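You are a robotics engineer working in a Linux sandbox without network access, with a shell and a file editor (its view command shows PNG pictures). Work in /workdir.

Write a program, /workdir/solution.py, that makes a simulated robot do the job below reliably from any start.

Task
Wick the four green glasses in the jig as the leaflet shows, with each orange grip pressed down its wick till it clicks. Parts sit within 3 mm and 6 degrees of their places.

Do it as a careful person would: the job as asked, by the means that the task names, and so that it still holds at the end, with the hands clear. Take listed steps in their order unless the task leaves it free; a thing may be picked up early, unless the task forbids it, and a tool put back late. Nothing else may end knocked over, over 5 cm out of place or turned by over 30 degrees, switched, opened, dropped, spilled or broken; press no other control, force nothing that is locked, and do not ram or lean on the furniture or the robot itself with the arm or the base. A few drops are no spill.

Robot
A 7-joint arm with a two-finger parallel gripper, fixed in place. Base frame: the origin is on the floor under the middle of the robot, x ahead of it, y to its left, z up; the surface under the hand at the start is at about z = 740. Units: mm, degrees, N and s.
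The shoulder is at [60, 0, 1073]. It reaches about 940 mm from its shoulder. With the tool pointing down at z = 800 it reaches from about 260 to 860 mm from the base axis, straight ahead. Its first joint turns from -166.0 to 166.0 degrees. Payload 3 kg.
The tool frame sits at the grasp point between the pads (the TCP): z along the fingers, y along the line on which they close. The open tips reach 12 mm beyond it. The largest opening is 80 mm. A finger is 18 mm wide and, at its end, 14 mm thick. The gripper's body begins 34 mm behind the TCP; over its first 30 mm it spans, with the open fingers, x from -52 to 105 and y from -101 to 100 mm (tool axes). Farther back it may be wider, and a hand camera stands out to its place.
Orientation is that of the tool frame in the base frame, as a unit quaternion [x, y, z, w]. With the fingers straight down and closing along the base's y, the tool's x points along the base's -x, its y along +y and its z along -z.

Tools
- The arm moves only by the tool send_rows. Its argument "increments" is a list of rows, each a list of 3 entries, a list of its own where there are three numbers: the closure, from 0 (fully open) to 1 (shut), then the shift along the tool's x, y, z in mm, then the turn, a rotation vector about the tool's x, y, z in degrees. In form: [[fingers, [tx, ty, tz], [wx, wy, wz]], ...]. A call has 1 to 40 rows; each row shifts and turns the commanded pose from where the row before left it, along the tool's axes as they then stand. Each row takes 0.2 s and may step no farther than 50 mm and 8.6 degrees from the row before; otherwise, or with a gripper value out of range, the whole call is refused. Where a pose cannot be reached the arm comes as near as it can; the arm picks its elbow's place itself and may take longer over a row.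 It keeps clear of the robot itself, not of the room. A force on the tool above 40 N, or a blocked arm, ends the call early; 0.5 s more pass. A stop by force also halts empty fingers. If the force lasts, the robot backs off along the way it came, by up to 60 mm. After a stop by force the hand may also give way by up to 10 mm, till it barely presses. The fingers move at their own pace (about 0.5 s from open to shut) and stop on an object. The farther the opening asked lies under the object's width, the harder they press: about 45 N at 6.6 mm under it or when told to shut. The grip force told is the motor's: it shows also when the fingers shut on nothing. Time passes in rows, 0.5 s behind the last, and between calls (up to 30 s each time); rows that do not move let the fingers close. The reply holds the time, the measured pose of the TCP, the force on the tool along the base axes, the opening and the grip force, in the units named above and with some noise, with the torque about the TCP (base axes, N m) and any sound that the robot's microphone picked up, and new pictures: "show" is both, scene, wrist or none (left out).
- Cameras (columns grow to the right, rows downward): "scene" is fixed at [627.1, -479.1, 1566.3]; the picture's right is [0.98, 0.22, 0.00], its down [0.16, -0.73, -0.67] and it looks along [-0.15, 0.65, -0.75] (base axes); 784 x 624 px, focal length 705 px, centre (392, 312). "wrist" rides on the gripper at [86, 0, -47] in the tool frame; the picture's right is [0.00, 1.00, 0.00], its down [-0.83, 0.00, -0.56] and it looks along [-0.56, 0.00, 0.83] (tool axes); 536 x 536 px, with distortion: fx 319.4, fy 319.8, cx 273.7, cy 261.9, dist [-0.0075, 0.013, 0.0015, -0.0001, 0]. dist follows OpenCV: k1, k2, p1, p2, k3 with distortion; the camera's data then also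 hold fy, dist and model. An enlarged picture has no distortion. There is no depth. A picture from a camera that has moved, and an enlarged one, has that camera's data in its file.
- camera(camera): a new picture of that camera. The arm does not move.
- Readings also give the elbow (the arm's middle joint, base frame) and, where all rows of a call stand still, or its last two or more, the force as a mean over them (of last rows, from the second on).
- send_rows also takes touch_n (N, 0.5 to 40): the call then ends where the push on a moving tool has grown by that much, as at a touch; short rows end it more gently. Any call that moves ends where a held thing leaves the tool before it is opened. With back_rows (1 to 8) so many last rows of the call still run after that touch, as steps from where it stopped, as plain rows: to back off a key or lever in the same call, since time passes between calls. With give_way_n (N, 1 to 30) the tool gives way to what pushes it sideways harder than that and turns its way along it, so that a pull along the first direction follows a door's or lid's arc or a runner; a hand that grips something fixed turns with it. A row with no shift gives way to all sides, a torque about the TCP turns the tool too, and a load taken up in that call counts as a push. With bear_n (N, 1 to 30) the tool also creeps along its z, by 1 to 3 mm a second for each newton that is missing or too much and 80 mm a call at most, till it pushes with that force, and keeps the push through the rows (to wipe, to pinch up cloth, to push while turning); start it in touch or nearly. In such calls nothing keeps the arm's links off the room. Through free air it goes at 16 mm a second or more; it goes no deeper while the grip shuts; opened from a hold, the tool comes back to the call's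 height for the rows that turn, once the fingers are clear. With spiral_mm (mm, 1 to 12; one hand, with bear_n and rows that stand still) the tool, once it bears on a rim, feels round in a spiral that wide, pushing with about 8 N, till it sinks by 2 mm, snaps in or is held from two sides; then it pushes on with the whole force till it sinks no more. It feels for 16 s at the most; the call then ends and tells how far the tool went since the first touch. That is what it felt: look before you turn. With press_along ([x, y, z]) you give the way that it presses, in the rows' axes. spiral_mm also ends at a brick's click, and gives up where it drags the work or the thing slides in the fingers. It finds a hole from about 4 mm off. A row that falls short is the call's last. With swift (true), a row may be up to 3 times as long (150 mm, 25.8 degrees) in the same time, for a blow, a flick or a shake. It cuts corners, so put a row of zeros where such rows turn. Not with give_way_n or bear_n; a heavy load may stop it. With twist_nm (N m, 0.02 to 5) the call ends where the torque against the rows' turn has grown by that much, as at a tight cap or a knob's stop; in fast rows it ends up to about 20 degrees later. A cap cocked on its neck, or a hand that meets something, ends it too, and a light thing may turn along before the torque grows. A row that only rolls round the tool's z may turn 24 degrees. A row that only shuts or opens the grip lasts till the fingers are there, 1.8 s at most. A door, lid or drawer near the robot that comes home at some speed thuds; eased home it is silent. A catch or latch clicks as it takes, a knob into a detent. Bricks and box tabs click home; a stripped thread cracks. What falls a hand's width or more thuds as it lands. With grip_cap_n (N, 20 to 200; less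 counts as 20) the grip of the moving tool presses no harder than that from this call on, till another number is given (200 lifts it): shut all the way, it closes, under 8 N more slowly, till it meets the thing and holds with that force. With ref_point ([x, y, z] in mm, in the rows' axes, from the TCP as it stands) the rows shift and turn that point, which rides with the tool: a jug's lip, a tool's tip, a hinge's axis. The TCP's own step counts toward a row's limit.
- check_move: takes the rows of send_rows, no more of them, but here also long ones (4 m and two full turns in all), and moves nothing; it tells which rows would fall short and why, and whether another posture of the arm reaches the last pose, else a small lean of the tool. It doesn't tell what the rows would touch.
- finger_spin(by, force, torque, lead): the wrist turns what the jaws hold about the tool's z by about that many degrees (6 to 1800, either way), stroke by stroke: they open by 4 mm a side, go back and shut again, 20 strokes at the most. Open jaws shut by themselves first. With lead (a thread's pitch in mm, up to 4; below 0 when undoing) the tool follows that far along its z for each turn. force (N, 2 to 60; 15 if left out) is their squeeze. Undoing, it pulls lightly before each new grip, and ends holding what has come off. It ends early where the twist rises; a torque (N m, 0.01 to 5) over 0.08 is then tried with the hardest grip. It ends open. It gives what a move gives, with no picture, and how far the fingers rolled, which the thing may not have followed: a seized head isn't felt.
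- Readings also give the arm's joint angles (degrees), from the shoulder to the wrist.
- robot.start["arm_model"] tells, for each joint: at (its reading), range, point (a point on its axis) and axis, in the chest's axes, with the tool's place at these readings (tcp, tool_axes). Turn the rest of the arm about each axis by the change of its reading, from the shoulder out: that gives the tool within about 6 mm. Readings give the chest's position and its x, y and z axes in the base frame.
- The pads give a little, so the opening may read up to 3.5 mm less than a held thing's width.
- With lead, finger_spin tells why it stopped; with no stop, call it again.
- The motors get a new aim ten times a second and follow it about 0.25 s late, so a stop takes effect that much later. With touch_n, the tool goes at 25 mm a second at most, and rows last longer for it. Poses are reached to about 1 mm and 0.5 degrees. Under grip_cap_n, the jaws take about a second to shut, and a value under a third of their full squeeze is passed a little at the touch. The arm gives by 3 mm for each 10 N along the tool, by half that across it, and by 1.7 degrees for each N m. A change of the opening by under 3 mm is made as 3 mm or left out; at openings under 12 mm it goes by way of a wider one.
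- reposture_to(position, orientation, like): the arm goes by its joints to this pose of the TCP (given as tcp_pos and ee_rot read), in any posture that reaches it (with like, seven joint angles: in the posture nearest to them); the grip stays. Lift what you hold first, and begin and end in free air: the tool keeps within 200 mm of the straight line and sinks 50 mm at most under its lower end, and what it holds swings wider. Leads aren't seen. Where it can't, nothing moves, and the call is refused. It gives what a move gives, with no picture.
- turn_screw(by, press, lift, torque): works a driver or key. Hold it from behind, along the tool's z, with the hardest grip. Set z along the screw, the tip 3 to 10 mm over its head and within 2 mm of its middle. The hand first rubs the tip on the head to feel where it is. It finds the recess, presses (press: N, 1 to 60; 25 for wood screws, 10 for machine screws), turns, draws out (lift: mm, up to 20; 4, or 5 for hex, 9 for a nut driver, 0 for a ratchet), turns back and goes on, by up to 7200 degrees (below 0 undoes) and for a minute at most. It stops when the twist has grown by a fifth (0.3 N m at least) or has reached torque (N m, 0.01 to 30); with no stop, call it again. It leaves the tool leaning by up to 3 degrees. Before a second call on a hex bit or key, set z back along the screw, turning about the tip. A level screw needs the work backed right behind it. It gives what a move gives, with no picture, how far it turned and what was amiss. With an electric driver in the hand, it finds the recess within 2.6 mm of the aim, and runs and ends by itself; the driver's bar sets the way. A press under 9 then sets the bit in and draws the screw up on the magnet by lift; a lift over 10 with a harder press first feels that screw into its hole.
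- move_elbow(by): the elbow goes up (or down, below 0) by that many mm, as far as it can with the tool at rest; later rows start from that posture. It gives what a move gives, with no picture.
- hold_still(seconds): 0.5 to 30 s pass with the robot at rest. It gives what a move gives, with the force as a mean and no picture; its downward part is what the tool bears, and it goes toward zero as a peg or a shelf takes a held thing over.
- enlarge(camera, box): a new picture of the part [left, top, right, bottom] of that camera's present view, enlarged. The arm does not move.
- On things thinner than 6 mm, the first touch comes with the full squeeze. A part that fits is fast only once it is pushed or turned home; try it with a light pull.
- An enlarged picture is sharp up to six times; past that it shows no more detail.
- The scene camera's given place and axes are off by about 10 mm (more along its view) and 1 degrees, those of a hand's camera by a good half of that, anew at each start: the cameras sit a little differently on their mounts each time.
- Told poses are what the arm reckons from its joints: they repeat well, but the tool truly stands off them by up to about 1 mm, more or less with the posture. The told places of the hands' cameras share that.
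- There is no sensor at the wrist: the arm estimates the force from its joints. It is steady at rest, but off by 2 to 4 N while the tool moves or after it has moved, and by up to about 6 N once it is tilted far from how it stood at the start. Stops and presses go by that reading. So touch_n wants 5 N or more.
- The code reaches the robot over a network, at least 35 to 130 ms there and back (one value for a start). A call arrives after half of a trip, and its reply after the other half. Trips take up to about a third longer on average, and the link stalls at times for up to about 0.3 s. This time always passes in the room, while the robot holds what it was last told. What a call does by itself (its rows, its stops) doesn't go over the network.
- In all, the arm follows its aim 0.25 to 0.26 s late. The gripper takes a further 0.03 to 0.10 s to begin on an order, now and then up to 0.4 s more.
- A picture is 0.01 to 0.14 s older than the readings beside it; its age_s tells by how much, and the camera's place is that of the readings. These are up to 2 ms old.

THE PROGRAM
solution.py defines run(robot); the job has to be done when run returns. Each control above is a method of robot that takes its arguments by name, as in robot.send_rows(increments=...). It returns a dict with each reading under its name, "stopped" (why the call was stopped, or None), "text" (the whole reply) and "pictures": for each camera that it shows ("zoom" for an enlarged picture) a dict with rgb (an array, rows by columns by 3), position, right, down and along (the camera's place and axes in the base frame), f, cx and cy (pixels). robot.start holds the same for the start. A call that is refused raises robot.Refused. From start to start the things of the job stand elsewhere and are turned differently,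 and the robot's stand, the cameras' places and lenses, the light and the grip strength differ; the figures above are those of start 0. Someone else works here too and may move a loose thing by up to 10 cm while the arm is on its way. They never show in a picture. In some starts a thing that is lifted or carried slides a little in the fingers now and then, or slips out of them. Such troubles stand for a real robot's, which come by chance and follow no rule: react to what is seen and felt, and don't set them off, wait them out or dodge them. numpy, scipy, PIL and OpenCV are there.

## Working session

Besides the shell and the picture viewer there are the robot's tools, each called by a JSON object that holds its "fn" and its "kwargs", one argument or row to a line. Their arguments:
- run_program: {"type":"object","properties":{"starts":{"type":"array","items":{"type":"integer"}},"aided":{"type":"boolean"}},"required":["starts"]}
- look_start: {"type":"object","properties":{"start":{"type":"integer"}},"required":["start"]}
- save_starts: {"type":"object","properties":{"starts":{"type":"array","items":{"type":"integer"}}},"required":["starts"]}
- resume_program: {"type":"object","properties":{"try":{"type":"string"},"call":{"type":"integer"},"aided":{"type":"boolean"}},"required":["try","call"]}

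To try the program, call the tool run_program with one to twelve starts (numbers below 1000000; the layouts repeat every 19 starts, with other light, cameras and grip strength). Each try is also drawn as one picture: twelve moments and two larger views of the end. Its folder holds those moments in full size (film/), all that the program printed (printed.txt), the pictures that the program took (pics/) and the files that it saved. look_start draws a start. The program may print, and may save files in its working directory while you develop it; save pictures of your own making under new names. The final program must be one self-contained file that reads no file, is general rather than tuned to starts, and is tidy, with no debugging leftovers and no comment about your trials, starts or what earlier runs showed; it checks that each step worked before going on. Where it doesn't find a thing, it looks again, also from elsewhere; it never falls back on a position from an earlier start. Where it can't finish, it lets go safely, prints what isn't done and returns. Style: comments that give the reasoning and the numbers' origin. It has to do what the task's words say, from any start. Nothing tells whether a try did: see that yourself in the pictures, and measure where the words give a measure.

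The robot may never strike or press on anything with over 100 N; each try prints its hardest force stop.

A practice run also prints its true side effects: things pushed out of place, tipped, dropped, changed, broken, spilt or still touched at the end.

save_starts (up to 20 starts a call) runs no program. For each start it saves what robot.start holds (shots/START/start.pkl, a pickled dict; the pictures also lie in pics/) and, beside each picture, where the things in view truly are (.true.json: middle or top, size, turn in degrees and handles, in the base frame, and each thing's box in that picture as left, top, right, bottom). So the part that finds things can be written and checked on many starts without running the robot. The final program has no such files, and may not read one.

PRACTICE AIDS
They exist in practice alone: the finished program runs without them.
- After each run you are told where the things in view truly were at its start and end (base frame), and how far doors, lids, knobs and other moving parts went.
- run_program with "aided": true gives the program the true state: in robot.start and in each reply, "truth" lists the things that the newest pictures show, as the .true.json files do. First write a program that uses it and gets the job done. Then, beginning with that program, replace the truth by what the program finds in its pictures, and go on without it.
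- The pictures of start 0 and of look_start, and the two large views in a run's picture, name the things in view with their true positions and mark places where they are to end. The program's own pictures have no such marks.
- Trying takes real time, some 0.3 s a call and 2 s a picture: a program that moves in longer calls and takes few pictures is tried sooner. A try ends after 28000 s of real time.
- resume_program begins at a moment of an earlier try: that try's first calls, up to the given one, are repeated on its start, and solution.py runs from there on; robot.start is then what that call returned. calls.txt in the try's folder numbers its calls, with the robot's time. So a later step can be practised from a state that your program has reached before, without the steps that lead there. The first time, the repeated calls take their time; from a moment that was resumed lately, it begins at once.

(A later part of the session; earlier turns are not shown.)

```bash
cd /workdir && cat src/50_plan.py
```

```text
# ---------------------------------------------------------------- grasps and ways

AMPLE = 12.      # mm of clearance; more than this is no better
LET_GO = 7.      # mm that each finger backs off to let go


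class Room:
    """Tells how far the hand, and what it holds, keeps from everything else."""

    def __init__(self, bench, *left_out):
        self.bench = bench
        self.points = np.vstack([thing.skin() for thing in bench.others(*left_out)])
        self.tree = cKDTree(self.points)

    def headroom(self, points):
        """Height over the floor. Rags lie off the board's ends, heaped up to 100 mm; that is allowed for."""
        beyond = abs(apply(inv(self.bench.board.T), points)[:, 0]) - BOARD.size[0] / 2 - 45
        return points[:, 2] - self.bench.floor(points) - np.clip(1.3 * beyond, 0, 110)

    def gap(self, T, opening, held=None):
        """The least clearance, at most AMPLE. The body's shape is less well known, so it counts as 3 mm fatter."""
        local = apply(inv(T), self.points)
        least = self.headroom(apply(T, BODY_CORNERS)).min() - 3
        for boxes, extra in ((finger_boxes(opening), 0), (BODY_BOXES, 3)):
            near = ((local > boxes[:, 0].min(0) - AMPLE - extra) & (local < boxes[:, 1].max(0) + AMPLE + extra)).all(1)
            if near.any():
                least = min(least, box_gaps(local[near], boxes).min() - extra)
        if held is not None:
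            skin = apply(T @ held.in_hand, held.kind.skin)
            least = min(least, self.tree.query(skin, distance_upper_bound=AMPLE)[0].min() - 2, self.headroom(skin).min())
        return min(least, AMPLE)

    def tip_gap(self, T, width, opening):
        """How high the fingertips stay over the floor while they close, if they are up to 1 mm off."""
        x, y, z = np.meshgrid(np.linspace(-10, 10, 6), np.linspace(width / 2, opening / 2 + 15, 6), np.linspace(-6, TIP, 6))
        tips = np.stack([x, y, z], -1).reshape(-1, 3)
        return self.headroom(apply(T, np.vstack([tips, tips * (1, -1, 1)]))).min()


BODY_CORNERS = np.vstack([corners(*box) for box in BODY_BOXES])


class Hold:
    """A way to take a part: the tool's pose in the part's own axes, and the width between the pads."""

    def __init__(self, kind, spin, pitch, along=0.):
        R = hand(spin, pitch)
        corner = 9 * (abs(R[2, 0]) + abs(R[2, 2]))       # how far the pads reach down from their middle
        # Glass and wick are taken by the top. At the seat the pads have to stay 2 mm over the glass's rim
        # with a bar, and 2 mm over the bar with a grip.
        height = {GLASS: 46., WICK: 70., BAR: BAR_STEP + 2 + corner, GRIP: 2 + corner}[kind]
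        self.G = pose((along, 0, height) - R @ PAD, R)
        by_ends = kind is BAR and spin % 180 != 0
        self.width = 3. if kind is WICK else kind.size[0 if by_ends else 1]
        self.cost = abs(along) / 20 + 1.5 * by_ends
        self.key = (pitch, along, 0 if kind.round else spin % 180)       # holds with one key are set down alike


def holds(part):
    """All holds worth trying. Round parts that lean or lie are taken with the fingers level."""
    pitches = np.arange(-90., 91., 7.5) if part.tilt < 135 else np.arange(90., 271., 7.5)
    if not part.kind.round:
        return [Hold(BAR, spin, pitch, along) for pitch in pitches for spin in (0, 90, 180, 270)
                for along in ((0, -12, 12, -24, 24) if spin % 180 == 0 else (0,))]
    spins = np.arange(0., 360., 15.) + heading(part.T[2, :3])
    return [Hold(part.kind, spin, pitch) for pitch in pitches for spin in spins]


def awkwardness(T, arm):
    """A cost for the hand's lean and the wrist's winding; endless where the arm cannot or should not go."""
    _, pitch, roll = hand_angles(T[:3, :3])
    if not (-50 < pitch < 70 and abs(roll) < 20 and arm.reaches(T)):
        return np.inf
    return (pitch / 25) ** 2 + abs(pitch) / 30 + (roll / 6) ** 2 + (wrap(hand_angles(T[:3, :3])[0] - arm.bearing(T[:3, 3])) / 200) ** 2


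def tightness(gap):
    return np.inf if gap < 1.5 else 12 / gap - 12 / AMPLE


class Plan:
    """How one part is taken (pick: the tool's pose) and where it goes (goal: the part's pose)."""

    def __init__(self, part, hold, pick, opening, goal, site, cost):
        self.part, self.hold, self.pick, self.opening = part, hold, pick, opening
        self.goal, self.site, self.cost = goal, site, cost


def take_with(part, hold, room):
    """The tool's pose, the opening and the cost of taking the part so."""
    best = None, None, np.inf
    for spare, cost in ((8, 0), (4, .8)):
        opening = min(hold.width + 2 * spare, OPEN)
        T = part.T @ hold.G
        T = shifted(T, UP * max(1 - room.tip_gap(T, hold.width, opening), 0))
        # After that lift the pads must still cover the part's middle line, and the palm must clear it.
        local = apply(inv(T), part.skin())
        between = (abs(local[:, 0]) < 8) & (local[:, 2] < TIP - 2.5) & (local[:, 2] > -5)
        if not between.any() or np.ptp(local[between, 1]) < .93 * hold.width or box_gaps(local, BODY_BOXES).min() < 5:
            continue
        cost += tightness(min(room.gap(T, opening), room.gap(T, hold.width)))
        if cost < best[2]:
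            best = T, opening, cost
        if cost < .8:
            break
    return best


def best_plan(part, ends, bench, arm):
    """The easiest way to take the part and bring it to an end; None if there is none.

    ends(G) lists the ends for a hold G as (the part's pose, site, cost).
    """
    room, best, known = Room(bench, part), None, {}
    for cost, hold in sorted(((hold.cost + awkwardness(part.T @ hold.G, arm), hold) for hold in holds(part)),
                             key=lambda pair: pair[0]):
        limit = np.inf if best is None else best.cost
        if cost >= limit:
            break
        pick, opening, more = take_with(part, hold, room)
        if cost + more >= limit:
            continue
        G = inv(part.T) @ pick
        key = hold.key + (round(float(np.linalg.norm(G[:3, 3] - hold.G[:3, 3]))),)
        if key not in known:
            known[key] = best_end(G, hold.width, ends(G), room, arm)
        tool, site, last = known[key]
        if cost + more + last < limit:
            best = Plan(part, hold, pick, opening, tool @ inv(G), site, cost + more + last)
    return best


def best_end(G, width, ends, room, arm):
    """The end that leaves the hand most at ease: the tool's pose there, the site and the cost."""
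    best = None, None, np.inf
    for cost, T, site in sorted(((cost + awkwardness(goal @ G, arm), goal @ G, site) for goal, site, cost in ends),
                                key=lambda end: end[0]):
        if cost >= best[2]:
            break
        opening = min(width + 2 * LET_GO, OPEN)
        cost += tightness(min(room.gap(T, width), room.gap(T, opening)))
        if cost < best[2] and room.tip_gap(T, width, opening) > .5:
            best = T, site, cost
    return best


def seats(kind, sites, bench):
    """Ends at these sites, with each turn that the part may have there."""
    ends = [(bench.seat(kind, site) @ flat((0, 0, 0), yaw), site, .05 * n)
            for n, site in enumerate(sites) for yaw in range(0, 360, 15 if kind.round else 180)]
    return lambda G: ends


def clearings(part, bench):
    """Ends on a free patch of the board, the more upright the better, for a part that needs a new hold."""
    kind = part.kind
    grid = Chart(bench.board.T, (-340, -110), (341, 111), 20).points.reshape(-1, 3) + UP * BOARD.size[2]
    free = np.min([thing.gaps(grid) for thing in bench.others(part)], 0)
    merit = np.minimum(free, 110) - np.linalg.norm(grid - part.middle, axis=1) / 15 - abs(np.linalg.norm(grid[:, :2], axis=1) - 560) / 8
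    merit[free < 45] = -np.inf
    spots = []
    while len(spots) < 3 and np.isfinite(merit.max()):
        spots.append(grid[merit.argmax()])
        merit[np.linalg.norm(grid - spots[-1], axis=1) < 80] = -np.inf

    def ends(G):
        found = []
        for pitch in np.arange(-30., 46., 7.5):
            R = hand(0, pitch) @ G[:3, :3].T
            tilt = angle_between(R[:, 2], UP)
            rest = 90 * round(tilt / 90)
            # Bars and grips drop flat from 20 degrees (they tip at 37 and more); the tall parts must stand true.
            if abs(tilt - rest) < (20 if kind in (BAR, GRIP) or rest else 4) and (kind.round or abs(R[2, 0]) < .1):
                for spot in spots:
                    T = shifted(bench.rested(kind, R, spot), -spot)
                    found += [(flat(spot, yaw) @ T, None, rest / 12 + abs(tilt - rest) / 8) for yaw in range(0, 360, 30)]
        return found
    return ends


def way(start, goal, room, arm, opening, held):
    """Stops that lead up, across and down to the goal, no higher than needed; None if there are none."""
    middle = (start[:3, 3] + goal[:3, 3]) / 2
    middle[:2] *= min(1, 600 / np.linalg.norm(middle[:2]))
    for z in np.arange(max(start[2, 3], goal[2, 3]), 1200, 15):
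        # Straight across, or by way of a place near the robot where the hand has room to turn.
        for via in ([], [pose(middle, start[:3, :3]), pose(middle, goal[:3, :3])]):
            stops = [pose((*T[:2, 3], z), T[:3, :3]) for T in [start, *via, goal]]
            poses = stops[:1] + [T for A, B in zip(stops, stops[1:]) for T in arm.between(A, B, 15, 7)]
            if all(arm.reaches(T, 8) for T in poses) and all(room.gap(T, opening, held) >= AMPLE - 2 for T in poses):
                return stops + [goal]
    return None
```

```bash
cd /workdir && cat src/60_job.py; cat build.py; cat exp/dbg.py
```

```text
# ---------------------------------------------------------------- the job

LOOK_HEIGHT = 55.      # mm above a grasp: the part is then in the middle of the picture, clear of the fingers


class Job:
    def __init__(self, robot):
        self.robot = robot
        self.arm = Arm(robot)
        self.eye = Eye(robot, self.arm)
        self.bench = None
        self.held = None
        self.sweeps = 0

    # ------------------------------------------------------------ getting about

    def go(self, *stops, **options):
        """Move in free air; a stop there means that something is not as it was thought to be."""
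        done = self.arm.move(*stops, **options)
        self.check_hold()
        if not done:
            raise Trouble(f'a move was cut short ({self.arm.stopped})')

    def check_hold(self):
        if self.held is not None and self.arm.width < .4 * self.held.width:
            part, self.held = self.held, None
            part.T = self.arm.tool @ part.in_hand
            raise Lost(part, 'it slipped out of the fingers')

    def travel(self, goal):
        stops = way(self.arm.aim, goal, Room(self.bench, self.held), self.arm, self.arm.width, self.held)
        if stops is None:
            raise Trouble('no clear way')
        self.go(*stops, still=3)

    def feel_to(self, goal, force, gentle=6.):
        """Move straight to the goal until something pushes back; says whether something did.

        The arm stops 0.25 s late, so the last millimetres go at 10 mm/s, which adds under 10 N.
        """
        start = self.arm.aim
        length = np.linalg.norm(goal[:3, 3] - start[:3, 3])
        near = shifted(goal, (start[:3, 3] - goal[:3, 3]) * min(gentle / max(length, 1e-6), 1))
        poses = self.arm.between(start, near, 5) * int(length > gentle) + self.arm.between(near, goal, 2)
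        touched = not self.arm.follow(poses + poses[-1:], touch_n=force)
        self.check_hold()
        return touched

    # ------------------------------------------------------------ looking

    def find_jig(self):
        """Look down from high up: first where the scene camera is aimed, then to either side and nearer."""
        scene = self.robot.start['pictures']['scene']
        aim = np.add(scene['position'], np.multiply(scene['along'], (TABLE_GUESS - scene['position'][2]) / scene['along'][2]))
        for aside, radius in ((0, np.hypot(*aim[:2]) - 40), (-30, 500), (30, 500), (-60, 500), (60, 500)):
            bearing = heading(aim) + aside
            self.go(pose(np.clip(radius, 400, 650) * level(bearing) + UP * (TABLE_GUESS + 430), hand(bearing, 20)), still=3)
            view = self.eye.look()
            chart = Chart(flat(view.eye + 420 * view.pose[:3, 2], 0), (-480, -480), (480, 480), 5)
            jig = find_block(JIG, [view], chart, TABLE_GUESS + BOARD.size[2], 15)
            if jig is not None:
                return jig, view
        raise Trouble('the jig is not to be seen')

    def facing(self, T):
        """The same level pose, turned half round if need be, so that its y points away from the robot."""
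        return T if T[:3, 1] @ level(self.arm.bearing(T[:3, 3])) > 0 else T @ flat((0, 0, 0), 180)

    def tour(self, frame, stops):
        """Pictures from (along, across, height, yaw, pitch, roll), all counted from the frame."""
        views = []
        for u, v, z, yaw, pitch, roll in stops:
            T = pose(apply(frame, (u, v, z)), hand(heading(frame[:3, 1]) + yaw, pitch, roll))
            if self.bench is None:
                self.go(T, still=3)
            else:
                self.travel(T)
            views.append(self.eye.look())
        return views

    def set_up(self):
        """Calibrate the hand camera and find all that stays put. Returns pictures of the whole board."""
        jig, first = self.find_jig()
        frame = self.facing(jig.T)
        views = self.tour(frame, SWEEP)
        for again in range(3):
            # The jig's grain and the leaflet, seen with the hand turned and leant every way.
            views += self.tour(shifted(frame, UP * 25 * again), [
                (100, 30, 240, 60, 0, 15), (90, 10, 190, 30, -10, 0), (0, 20, 220, 0, 25, 0),
                (-90, 10, 190, -30, -10, 0), (-100, 30, 240, -60, 0, -15)])
            found = calibrate([first] + views)
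            if found is None:
                continue
            self.eye.fix, points = found
            # Most of what lies round the jig is bare board.
            around = Chart(frame, (-340, -170), (340, 100), 8).points
            bare = ~jig.covers(around, 35)
            self.eye.grey = np.median(np.vstack([sample(view.smooth, view.pixels(around))[view.sees(around) & bare]
                                                 for view in views[:len(SWEEP)]]), 0)
            for view in [first] + views:
                view.update()
            on_top = points[jig.covers(points, -5) & (abs(points[:, 2] - jig.T[2, 3] - JIG.size[2]) < 20)]
            floor = np.median(on_top[:, 2]) - JIG.size[2] if len(on_top) > 20 else jig.T[2, 3]
            chart = Chart(frame, (-560, -340), (560, 340), 4)
            blocks = [find_block(BOARD, [first] + views[:len(SWEEP)], chart, floor - BOARD.size[2], .01),
                      find_block(JIG, views, chart, floor, .01), find_block(STAND, views, chart, floor, .01)]
            leaflet = blocks[0] and find_leaflet(points, [first] + views, blocks[0])
            if all(blocks) and leaflet:
                for block_ in blocks:
                    block_.T = self.facing(block_.T)
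                self.bench = Bench(*blocks, leaflet)
                return views
        raise Trouble('the board, the jig, the stand or the leaflet could not be made out')

    def close_looks(self, place, size, count, *left_out):
        """Enlarged pictures of a place from well different sides, all with a clear line of sight."""
        room, blockers = Room(self.bench, self.held), self.bench.blockers(place, *left_out)
        probes = place + corners(*[[s * min(size / 4, 10)] * 2 + [z] for s, z in ((-1, 0), (1, 4))])
        options = []
        for yaw, pitch in itertools.product(range(0, 360, 30), (-15, 0, 15)):
            R = hand(self.arm.bearing(place) + yaw, pitch)
            camera = pose(R=R) @ self.eye.mount
            for distance in (170, 210, 260, 320):
                T = pose(place - camera[:3, 2] * (distance + size / 2) - camera[:3, 3], R)
                if self.arm.reaches(T) and room.gap(T, self.arm.width, self.held) >= AMPLE:
                    clear = in_sight(T[:3, 3] + camera[:3, 3], probes, blockers).mean()
                    options.append((T, camera[:3, 2], 60 * clear - distance / 8 - abs(wrap(yaw)) / 12 - abs(pitch) / 3))
                    break
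        views = []
        while options and len(views) < count:
            T = max(options, key=lambda o: o[2] + min([45] + [angle_between(o[1], v.pose[:3, 2]) for v in views]))[0]
            self.travel(T)
            views.append(self.eye.look(place + corners([-size / 2] * 3, [size / 2] * 3)))
        return views

    def inspect(self, kind, place, yaw, *left_out):
        """Make out a part from close by."""
        views = self.close_looks(place, max(kind.size) + 16, 3, *left_out)
        return self.bench.make_out(kind, place, yaw, views, self.bench.blockers(place, *left_out))

    def count_in(self, kind, views):
        """Add to the bench such parts of that kind as these pictures show and it does not know yet."""
        bench, found = self.bench, []
        if kind is WICK:
            for x in STAND_HOLES:
                T = bench.stand.T @ pose((x, 0, STAND_FLOOR))
                found.append(fit(WICK, T, views, 3, [1, 1, .5, 1, 1, .01], bench.blockers(T[:3, 3]), pivot=T[:3, 3]))
        else:
            found = [bench.make_out(kind, place, yaw, views, bench.blockers(place), upright_only=True)
                     for place, yaw, _ in bench.spot(kind, views)]
        for f in sorted(found, key=lambda f: -f.support):
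            part = Thing(kind, f.T)
            if len(bench.of(kind)) == len(POCKETS) or f.support < .25:
                break
            if any(other.gaps(part.middle) < 4 for other in bench.of(kind)):
                continue
            if f.support < SURE and kind is not WICK:
                f = self.inspect(kind, part.middle, heading(f.T[:3, 0]))
                part.T = f.T
            if f.support > FAIR and all(other.gaps(part.middle) > 4 for other in bench.of(kind)):
                bench.parts.append(part)

    # ------------------------------------------------------------ handling

    def pick(self, plan):
        part, kind, arm = plan.part, plan.part.kind, self.arm
        G = inv(part.T) @ plan.pick
        closing = plan.pick[:3, 1]
        up = unit(UP - closing * closing[2])
        arm.closure = 1 - plan.opening / OPEN
        self.travel(shifted(plan.pick, up * LOOK_HEIGHT))
        view, blockers = self.eye.look(), self.bench.blockers(part.middle, part)
        f = fit(kind, part.T, [view], 4, [3, 3, .5, .5, .5, 3], blockers)
        if f.support < .45:
            raise Lost(part, 'it is not where it was')
        part.T = f.T
        pick = part.T @ G
        if Room(self.bench, part).gap(pick, plan.opening) < 1:
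            raise Trouble('the fingers would not fit beside it')
        self.go(shifted(pick, up * (LOOK_HEIGHT - 15)), still=2)
        if self.feel_to(pick, 7, gentle=0) and arm.tool[2, 3] > pick[2, 3] + 2:
            self.go(shifted(arm.aim, up * 30))
            raise Lost(part, 'the fingers met something')
        arm.open_to(0)
        # The pads give, so the opening reads up to 3.5 mm short.
        if not max(plan.hold.width - 4, .8) < arm.width < plan.hold.width + 1.5:
            arm.open_to(plan.opening)
            self.go(shifted(arm.aim, up * LOOK_HEIGHT))
            raise Lost(part, 'the fingers did not close on it')
        part.in_hand, part.width, part.misses = inv(arm.tool) @ part.T, arm.width, 0
        part.in_hand[1, 3] -= apply(part.in_hand, kind.middle)[1] * (part.tilt < 5)
        self.held = part

    def see_held(self, view):
        """Measure how the part sits in the fingers now: it can slide in their plane and turn between them."""
        part, tool = self.held, view.tool
        pivot, blockers = apply(tool, PAD), []
        f = fit(part.kind, tool @ part.in_hand, [view], 4, [3, .3, 3, .5, 5, .5], blockers, tool[:3, :3], pivot)
        if f.support > .4:
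            part.in_hand = inv(tool) @ f.T
        return f

    def see_site(self, view, kind, site):
        """Where the seat is, judged by what the part is to rest in."""
        bench = self.bench
        seat = bench.seat(kind, site)
        base = bench.jig if kind is GLASS else bench.at(BAR if kind is GRIP else GLASS, site)
        blockers = bench.blockers(seat[:3, 3], base, self.held) + [(view.tool @ self.held.in_hand, kind.boxes)]
        if kind is GLASS:
            blockers += [(glass.T, GLASS.boxes) for glass in bench.of(GLASS) if glass is not self.held]
        f = fit(base.kind, base.T, [view], 4, [2, 2, .2, .05, .05, .5], blockers, pivot=seat[:3, 3])
        if f.support < .4:
            raise Trouble(f'the {base.kind.name} is not where it was')
        base.T = f.T
        return bench.seat(kind, site)[:3, 3] if kind is GLASS else np.array([*base.T[:2, 3], seat[2, 3]])

    def put_in(self, goal, site):
        """Carry the held part over its seat, lower it there, let go and check it."""
        part, kind, arm, bench = self.held, self.held.kind, self.arm, self.bench
        mouth = bench.jig.T[2, 3] + {GLASS: JIG.size[2], WICK: SEATS[GLASS] + GLASS.size[2]}.get(kind, SEATS[WICK] + WICK.size[2])
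        depth = mouth - goal[2, 3]
        self.travel(shifted(goal, UP * (depth + 20)) @ inv(part.in_hand))
        view = self.eye.look()
        self.see_held(view)
        seat = pose(self.see_site(view, kind, site), goal[:3, :3])
        end = seat @ inv(part.in_hand)
        entry = shifted(end, UP * (depth + 4))
        if kind in (BAR, GRIP):
            entry[:2, 3] += apply(bench.at(WICK, site).T, (0, 0, WICK.size[2]))[:2] - seat[:2, 3]
        self.go(entry, step=10, still=2)
        arm.clicks = 0
        # A part may have slid down unseen and then meets its seat early; the thin wick does so all the time.
        early = {GLASS: 4., WICK: 12.}.get(kind, 3.)
        for force in (7, 7, 10):
            self.feel_to(shifted(end, -UP * 4), force, gentle=early + 6)
            short = arm.tool[2, 3] - end[2, 3]
            if short < early:
                break
        if kind is GRIP and short < depth - 12:
            for force in (12, 18, 25, 32):
                if self.arm.clicks:
                    break
                self.feel_to(shifted(end, -UP * 10), force, gentle=14)
            short = arm.tool[2, 3] - end[2, 3]
        if short > early:
            self.go(entry, step=10)
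            raise Trouble(f'the {kind.name} would not go in')
        arm.open_to(min(part.width + 2 * LET_GO, OPEN))
        part.T, self.held = seat, None
        self.go(shifted(arm.aim, UP * LOOK_HEIGHT), step=15, still=3)
        view = self.eye.look()
        spread = [.7, .7, .3, 4, 4, .01] if kind is WICK else [2, 2, .7, .5, .5, 3]
        f = fit(kind, seat, [view], 4, spread, bench.blockers(part.middle, part), pivot=seat[:3, 3])
        part.T = f.T
        if f.support < .45 or np.linalg.norm(f.T[:3, 3] - seat[:3, 3]) > 2.5 or part.tilt > 3:
            raise Lost(part, 'it is not seated')
        part.site = site

    def put_down(self, goal):
        """Set the held part down on the board, and see how it has settled."""
        part, arm = self.held, self.arm
        end = goal @ inv(part.in_hand)
        self.travel(shifted(end, UP * 20))
        self.feel_to(shifted(end, -UP * 8), 7, gentle=14)
        arm.open_to(min(part.width + 2 * LET_GO, OPEN))
        part.T, self.held = arm.tool @ part.in_hand, None
        self.go(shifted(arm.aim, UP * LOOK_HEIGHT), step=15)
        self.look_again(part)

    def look_again(self, part):
        f = self.inspect(part.kind, part.middle, heading(part.T[:3, 0]), part)
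        if f.support < FAIR:
            raise Lost(part, 'it is not where it was left')
        part.T = f.T

    # ------------------------------------------------------------ the order of work

    def open_sites(self, kind):
        """The sites that lack this part and have all that comes before it."""
        earlier = list(SEATS)[:list(SEATS).index(kind)]
        return [site for site in range(len(POCKETS))
                if not self.bench.at(kind, site) and all(self.bench.at(other, site) for other in earlier)]

    def advance(self, kind):
        """Bring one more part to its seat, or at least into a better place to take it from."""
        bench, arm = self.bench, self.arm
        to_seats = seats(kind, self.open_sites(kind), bench)
        if self.held is None:
            # The ones that lie askew go first, while there is a choice of sites.
            loose = sorted((part for part in bench.of(kind) if part.site is None), key=lambda part: -round(part.tilt / 20))
            plans = itertools.chain((best_plan(part, to_seats, bench, arm) for part in loose),
                                    (best_plan(part, clearings(part, bench), bench, arm) for part in loose))
            plan = next((plan for plan in plans if plan is not None), None)
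            if plan is None:
                raise Trouble(f'no {kind.name} is to be had')
            self.pick(plan)
            goal, site = plan.goal, plan.site
        else:
            part, G = self.held, inv(self.held.in_hand)
            ends = clearings(part, bench)(G) + (to_seats(G) if part.misses < 2 and part.kind is kind else [])
            ends = [(goal, site, cost + 20 * (site is None)) for goal, site, cost in ends]
            tool, site, cost = best_end(G, part.width, ends, Room(bench, part), arm)
            if tool is None:
                raise Trouble(f'there is nowhere to set the {part.kind.name} down')
            goal = tool @ part.in_hand
        if site is None:
            self.put_down(goal)
        else:
            self.put_in(goal, site)

    def search(self, kind, near=None):
        """Look for missing parts: round the last known place first, then over the whole board."""
        bench = self.bench
        if near is not None:
            self.count_in(kind, self.close_looks(np.array([*near[:2], bench.jig.T[2, 3] + 10]), 240, 3))
        if len(bench.of(kind)) < len(POCKETS):
            self.sweeps += 1
            turn_, lean = ((0, 0), (35, 10), (-35, 10))[self.sweeps % 3]
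            self.count_in(kind, self.tour(bench.jig.T, [(u, v, 260, turn_, lean, 0) for v, row in (
                (-110, (-300, -100, 100, 300)), (40, (280, 95, -95, -280))) for u in row]))

    def recover(self, trouble, kind):
        self.arm.move(shifted(self.arm.aim, UP * 30), step=15)
        if isinstance(trouble, Lost):
            part = trouble.part
            self.bench.parts.remove(part)
            self.arm.open_to(OPEN)
            self.arm.move(pose((*self.arm.aim[:2, 3], max(self.arm.aim[2, 3], self.bench.jig.T[2, 3] + 150)), self.arm.aim[:3, :3]))
            self.search(part.kind, part.middle)
        elif self.held is not None:
            self.held.misses += 1
        elif len(self.bench.of(kind)) < len(POCKETS):
            self.search(kind)

    def work(self):
        views = self.set_up()
        for kind in SEATS:
            self.count_in(kind, views)
        for kind in SEATS:
            if len(self.bench.of(kind)) < len(POCKETS):
                self.search(kind)
        for kind in SEATS:
            trouble = None
            for _ in range(14):
                try:
                    if trouble is not None:
                        last, trouble = trouble, None
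                        self.recover(last, kind)
                    if not self.open_sites(kind):
                        break
                    self.advance(kind)
                except Trouble as new:
                    trouble = new
        self.travel(pose((*self.arm.aim[:2, 3], self.bench.jig.T[2, 3] + 250), self.arm.aim[:3, :3]))
        for kind in SEATS:
            missing = [site + 1 for site in range(len(POCKETS)) if not self.bench.at(kind, site)]
            if missing:
                print(f'Not done: no {kind.name} at pocket', *missing)


class Lost(Trouble):
    """A part is not where it was thought to be."""

    def __init__(self, part, why):
        super().__init__(f'{part.kind.name}: {why}')
        self.part = part


# Steep pictures along the whole board, counted from the jig as for tour().
SWEEP = [(u, -30, 280, 0, 18, 0) for u in (-280, -95, 95, 280)]


def run(robot):
    Job(robot).work()
"""python3 build.py [experiment.py]: joins src/*.py (and an experiment) into solution.py"""
import sys,glob
parts=[open(f).read().strip('\n') for f in sorted(glob.glob('/workdir/src/*.py'))]
if len(sys.argv)>1:
    parts+=[open('/workdir/exp/common.py').read()]+[open(f).read() for f in sys.argv[1:]]
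open('/workdir/solution.py','w').write('\n\n\n'.join(parts)+'\n')
compile(open('/workdir/solution.py').read(),'solution.py','exec')
# development wrapper: logs the steps, and the errors against the truth when aided
import traceback
_job=None; _out=open('steps.txt','w')
def say(*a): print(*a,file=_out,flush=True)
def uv(p):
    return np.round(apply(inv(_job.bench.jig.T),p)[:2]).astype(int).tolist()+[round(float(p[2]),1)] if _job and _job.bench else np.round(p).tolist()
def err(kind,T):
    C=[t for t in _job.robot.truth if t['name'].split()[-1]==kind.name]
    if not C: return ''
    m=apply(T,kind.middle); t=min(C,key=lambda t:np.linalg.norm(t['centre']-m))
    return 'err %s tilt %.1f/%s'%(np.round(m-t['centre'],1),angle_between(T[:3,2],UP),t['tilt'])
_fit=fit; _quiet=[0]; _fits=[]
def fit(kind,guess,views,*a,**k):
    f=_fit(kind,guess,views,*a,**k)
    if not _quiet[0]:
        _fits.append((kind.name,guess,f.T,[v.n for v in views],a,k,f.support))
        say('      fit#%d'%(len(_fits)-1),kind.name,'v%d'%views[-1].n,'sup %.2f'%f.support,'moved',np.round(apply(f.T,kind.middle)-apply(guess,kind.middle),1),'%.1fdeg'%angle_between(f.T[:3,2],guess[:3,2]),err(kind,f.T))
    return f
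def _wrap(owner,name,before=None,after=None,quiet=False):
    f=getattr(owner,name) if owner else globals()[name]
    def g(*a,**k):
        if before: before(*a,**k)
        _quiet[0]+=quiet; t=time.process_time()
        try: r=f(*a,**k)
        except Trouble as e:
            if not getattr(e,'said',0): say('  !!',name,e,'| t',_job.arm.reply['t'],'tcp',uv(_job.arm.tool[:3,3]),'w',_job.arm.width); e.said=1
            raise
        finally: _quiet[0]-=quiet; _cpu[name]=_cpu.get(name,0)+time.process_time()-t
        if after: after(r,*a,**k)
        return r
    setattr(owner,name,g) if owner else globals().__setitem__(name,g)
_cpu={}; _nv=[0]
def _count(v,*a,**k): v.n=_nv[0]; _nv[0]+=1
_wrap(Eye,'look',after=_count)
def _ang(T): return np.round(hand_angles(T[:3,:3])).astype(int).tolist()
_wrap(Job,'set_up',quiet=True,after=lambda r,j:say('setup fix',j.eye.fix[:3,3],turn_of(j.eye.fix[:3,:3]),'grey',j.eye.grey,'z %.1f'%j.bench.jig.T[2,3],[uv(t.T[:3,3]) for t in (j.bench.board,j.bench.stand,j.bench.leaflet)]))
_wrap(Job,'count_in',quiet=True,after=lambda r,j,kind,*a:say('count',kind.name,[(uv(p.middle),round(p.tilt)) for p in j.bench.of(kind)]))
_wrap(Job,'inspect',quiet=True,after=lambda f,j,kind,*a:say('   inspect',kind.name,uv(apply(f.T,kind.middle)),'v%d'%(_nv[0]-1),'sup %.2f'%f.support,np.round(f.shares,2),err(kind,f.T)))
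_wrap(Job,'pick',before=lambda j,p:say('PICK',p.part.kind.name,uv(p.part.middle),'tilt %d'%p.part.tilt,'hand',_ang(p.pick),'key',np.array(p.hold.key),'open',p.opening,'site',p.site,_ang(p.goal@inv(p.part.T)@p.pick),'cost %.1f'%p.cost,'call',len(j.robot.log)),after=lambda r,j,p:say('   width',j.arm.width,j.arm.reply['gripper_force']))
_wrap(Job,'feel_to',after=lambda r,j,goal,force,**k:r and say('   touch',force,'above goal %.1f'%(j.arm.tool[2,3]-goal[2,3]),'F',j.arm.force,j.arm.reply.get('heard',''),'' if 'changed by as much' in j.arm.stopped else j.arm.stopped))
_wrap(Job,'put_down',before=lambda j,g:say('   PUT DOWN',uv(g[:3,3]),'tilt %d'%angle_between(g[:3,2],UP)))
_wrap(Job,'search',before=lambda j,k,n=None:say('SEARCH',k.name))
for _n in ('advance','put_in','travel','go','see_site','see_held'): _wrap(Job,_n)
for _n in ('way','best_plan','calibrate'): _wrap(None,_n)
_note=Arm.note
def _n2(s,r):
    _note(s,r)
    if r.get('heard') and 'snap' not in str(r['heard']): say('   HEARD',r['heard'],r['t'])
Arm.note=_n2
_Job=Job; _run=run
class Job(_Job):
    def __init__(s,robot):
        global _job
        _job=s; _Job.__init__(s,robot)
def run(robot):
    robot=Tap(robot)
    try: _run(robot)
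    except Exception as e:
        say(traceback.format_exc()[-700:] if not isinstance(e,Trouble) else 'ENDED '+str(e)); print('ENDED',repr(e)[:150])
    say('cpu',{k:round(v) for k,v in _cpu.items() if v>2},'views',_nv[0])
    b=_job.bench
    robot.save(fix=_job.eye.fix,grey=_job.eye.grey,fits=_fits,bench=b and [(t.kind.name,t.T,t.site) for t in [b.board,b.jig,b.stand,b.leaflet]+b.parts])
```

```bash
cd /workdir && cat exp/common.py; ls exp dev runs; cat dev/log.py dev/sum.py dev/held.py; cat exp/e6.py; cat exp/e5.py
```

```text
import pickle,time
np.set_printoptions(precision=2,suppress=True,linewidth=170)
class Tap:
    """records what the robot replies"""
    def __init__(s,robot):
        s._r=robot; s.start=robot.start; s.Refused=robot.Refused; s.log=[]; s.truth=robot.start.get('truth',[])
    def __getattr__(s,name):
        f=getattr(s._r,name)
        def call(**k):
            r=f(**k)
            if r.get('truth'): s.truth=r['truth']
            q=dict(r); q['pictures']={c:dict(p,rgb=cv2.imencode('.png',p['rgb'])[1]) for c,p in (r.get('pictures') or {}).items()}
            s.log.append((name,k,q)); return r
        return call
    def save(s,**more): pickle.dump(dict(log=s.log,**more),open('log.pkl','wb'))
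def things(robot,name):
    return [t for t in robot.truth if name in t['name']]
def tell(tag,arm):
    r=arm.reply
    print(tag,'t',r['t'],'tcp',arm.tool[:3,3],'aim-tcp',arm.aim[:3,3]-arm.tool[:3,3],'F',arm.force,'w',arm.width,r['gripper_force'],r['stopped'],[l for l in r['text'].split('\n') if 'sound' in l.lower() or 'click' in l.lower() or 'heard' in l.lower()])
def quick_cal(arm,eye,J):
    yaw=heading(J[:3,1]); V=[]
    for u,v,z,dy,p in [(100,40,990,60,0),(90,20,930,30,-10),(0,40,960,0,10),(-90,20,930,-30,-10),(-100,40,990,-60,0),(-280,-30,1030,0,18),(-95,-30,1030,0,18),(95,-30,1030,0,18),(280,-30,1030,0,18)]:
        q=apply(J,[u,v,0]); q[2]=z
        arm.move(pose(q,hand(yaw+dy,p)),still=3); V.append(eye.look())
    eye.fix,P=calibrate(V)
    for v in V: v.update()
    return V,P
dev:
base.py
cal.py
col.py
data.py
hand.py
held.py
insp.py
joints.py
lay.py
log.py
mont.py
ortho.py
refit.py
show.py
slides.py
sum.py
t1.py
t2.py
t3.py
tones.py
track.py

exp:
common.py
dbg.py
e1.py
e2.py
e3.py
e4.py
e5.py
e6.py

runs:
002_start0
003_start0
004_start0
005_start19
006_start20
006_start21
006_start22
006_start23
006_start24
006_start25
006_start26
006_start27
006_start28
006_start29
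006_start30
006_start32
007_start0
008_start13
009_start1
010_start12
011_start12
012_start12
013_start12
014_start12
015_start12
016_start2
016_start3
016_start4
016_start5
016_start7
016_start8
017_start5
018_start7
019_start7
exec(open('/workdir/dev/base.py').read())
def loadrun(d):
    D=pickle.load(open(d+'/log.pkl','rb')); eye=FakeEye(); eye.fix=D.get('fix',np.eye(4)); V=[]; w=80.
    if 'grey' in D: eye.grey=D['grey']
    for name,k,x in D['log']:
        w=x.get('gripper_width',w)
        if 'zoom' in x.get('pictures',{}):
            p=dict(x['pictures']['zoom']); p['rgb']=cv2.imdecode(p['rgb'],1); v=View(p,eye,w); v.truth=x.get('truth'); V.append(v)
    return eye,V,D
def plane(v,origin,a,b,ra,rb,s=8,grid=5):
    """picture rectified onto a plane, with a mm grid"""
    A,B=np.meshgrid(np.arange(ra[0],ra[1],1/s),np.arange(rb[1],rb[0],-1/s))
    im=sample(v.rgb[:,:,::-1].copy(),v.pixels(origin+A[...,None]*a+B[...,None]*b))
    im=np.clip(255*(im/255.)**.7,0,255).astype(np.uint8)
    o=im.copy()
    for x in range(int(np.ceil(ra[0]/grid)*grid),int(ra[1]),grid):
        X=int((x-ra[0])*s); cv2.line(o,(X,0),(X,o.shape[0]),(255,255,0),1); cv2.putText(im,str(x),(X+1,10),0,.35,(0,255,255))
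    for y in range(int(np.ceil(rb[0]/grid)*grid),int(rb[1]),grid):
        Y=int((rb[1]-y)*s); cv2.line(o,(0,Y),(o.shape[1],Y),(255,255,0),1); cv2.putText(im,str(y),(0,Y-1),0,.35,(0,255,255))
    return cv2.addWeighted(im,.75,o,.25,0)
"""sum.py RUN... : what was out of the ordinary"""
import sys,glob,re
for r in sys.argv[1:]:
  for d in sorted(glob.glob('/workdir/runs/'+r+'*')):
    L=open(d+'/steps.txt').read().split('\n'); print('==',d.split('/')[-1],'picks',sum(l.startswith('PICK') for l in L)); last=''; n=0
    for l in L:
        if l.startswith('PICK'): last=l
        odd='!!' in l or l.startswith(('ENDED','Traceback','  File')) or 'HEARD' in l or 'PUT DOWN' in l or 'Error' in l or 'NOTE' in l
        m=re.search(r'fit#.* sup ([\d.]+)',l)
        if m and float(m.group(1))<.5: odd=True
        m=re.search(r'err \[(.*?)\]',l)
        if m and 'fit#' in l and 2.8<max(abs(float(x)) for x in m.group(1).split())<25: odd=True
        if l.startswith('count') and l.count('(')<4 and 'SEARCH' not in last: odd=True
        if odd:
            n+=1
            if n>int(__import__('os').environ.get('N',12)): continue
            if last: print(' ',re.sub(r'\s+',' ',last)[:130]); last=''
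            print('    ',re.sub(r'\s+',' ',l)[:150])
    if n>12: print('   ... odd lines:',n)
"""held.py kind RUN... : in-hand fits, from the logged guess and from disturbed guesses"""
exec(open('/workdir/dev/refit.py').read().split("if __name__=='__main__':\n  for r")[0])
kind=KINDS[sys.argv[1]]; rng=np.random.default_rng(0); t0=time.time(); n=0
for r in sys.argv[2:]:
    eye,V,D=loadrun(rundir(r)); out=[]
    for i,(name,guess,T,vs,a,k,sup) in enumerate(D['fits']):
        if name!=kind.name or len(a)<5 or len(out)>=3 or not np.allclose(a[1],[3,.3,3,.5,5,.5]): continue
        v=V[vs[0]]; H=inv(v.tool)@guess; out.append(1)
        d=lambda f:'%.2f %s %4.1f'%(f.support,(v.tool[:3,:3].T@(f.T[:3,3]-guess[:3,3])).round(1)[[0,2]],angle_between(f.T[:3,2],guess[:3,2]))
        L=[d(fit_held(kind,H,v))]
        for x,z,l in ((0,-4,0),(2,-7,8),(-3,0,-20)): L.append(d(fit_held(kind,pose(PAD+(x,0,z),turn([0,l,0]))@pose(-PAD)@H,v))); n+=1
        print(r[9:],i,' | '.join(L))
print((time.time()-t0)/n)
def run(robot):
    def t(tag,r): print(tag,r['t'],r['tcp_pos'],np.round(r['ee_rot'],3),np.round(r['joint angles']),r['elbow'],r['stopped'],[l[:150] for l in r['text'].split('\n') if 'elbow' in l.lower()[6:] or 'allow' in l])
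    r=robot.start; t('start',r); p,q=r['tcp_pos'],r['ee_rot']
    r=robot.move_elbow(by=200); t('elbow',r)
    j=r['joint angles']
    r=robot.reposture_to(position=p,orientation=q,like=[heading(np.subtract(p,[60,0,0])),abs(j[1]),0,j[3],0,j[5],j[6]]); t('reposture',r)
    r=robot.move_elbow(by=200); t('elbow',r)
def run(robot):
    D=pickle.load(open('/workdir/runs/016_start5/log.pkl','rb')); st=pickle.load(open('/workdir/shots/5/start.pkl','rb'))
    robot=Tap(robot); robot.start=dict(st,**{k:v for k,v in robot.start.items() if k!='pictures'})
    arm=Arm(robot); arm.closure=1.
    tool=arm.tool; arm.note(st); eye=Eye(robot,arm); arm.note(robot.start); eye.fix=D['fix']; eye.grey=D['grey']
    out=open('steps.txt','w')
    def tab(tag):
        v=eye.look(apply(arm.tool,ring(8,0)+(0,0,73)),2)
        w=min(things(robot,'wick'),key=lambda t:np.linalg.norm(t['centre']-arm.tool[:3,3]))
        print(tag,arm.reply['t'],arm.tool[:3,3],w['centre'],w['foot_top_z'],w['tilt'],file=out,flush=True)
    print(arm.tool[:3,3],arm.width,file=out)
    for k in range(3):
        tab('hover'); arm.note(robot.hold_still(seconds=3))
    C=arm.tool.copy(); C[:3,3]=(603.,344.3,851.)
    arm.move(C,step=10,still=2); tab('low'); eye.look(np.array([603,344,828])+ring(27,0),3)
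    for ax in (0,1):
        for d in np.arange(-3,3.1,.5):
            T=shifted(C,C[:3,ax]*d); arm.move(T,step=10,still=2); arm.move(T,still=2)
            arm.follow(arm.between(arm.aim,shifted(arm.aim,-UP*14),1.5),touch_n=6)
            tab('ax%d %+.1f'%(ax,d)+' '+str(np.round((arm.tool[:3,3]-C[:3,3])@C[:3,:3],1)))
            arm.move(shifted(arm.aim,UP*6),step=10)
    for d in ((2.5,0),(0,-2.5),(0,0),(-2,2)):
        T=shifted(C,C[:3,:2]@d); arm.move(T,step=10,still=2)
        arm.follow(arm.between(arm.aim,shifted(arm.aim,-UP*14),1.5),touch_n=6); tab('before spiral')
        r=robot.send_rows(increments=[[1.,[0,0,0],[0,0,0]]]*3,bear_n=6,spiral_mm=4); arm.note(r); arm.aim=arm.tool.copy()
        print(d,r['stopped'],[l for l in r['text'].split('\n') if 'spiral' in l or 'felt' in l],file=out); tab('after spiral')
        arm.move(shifted(arm.aim,UP*8),step=10)
    robot.save(fix=eye.fix,grey=eye.grey)
```

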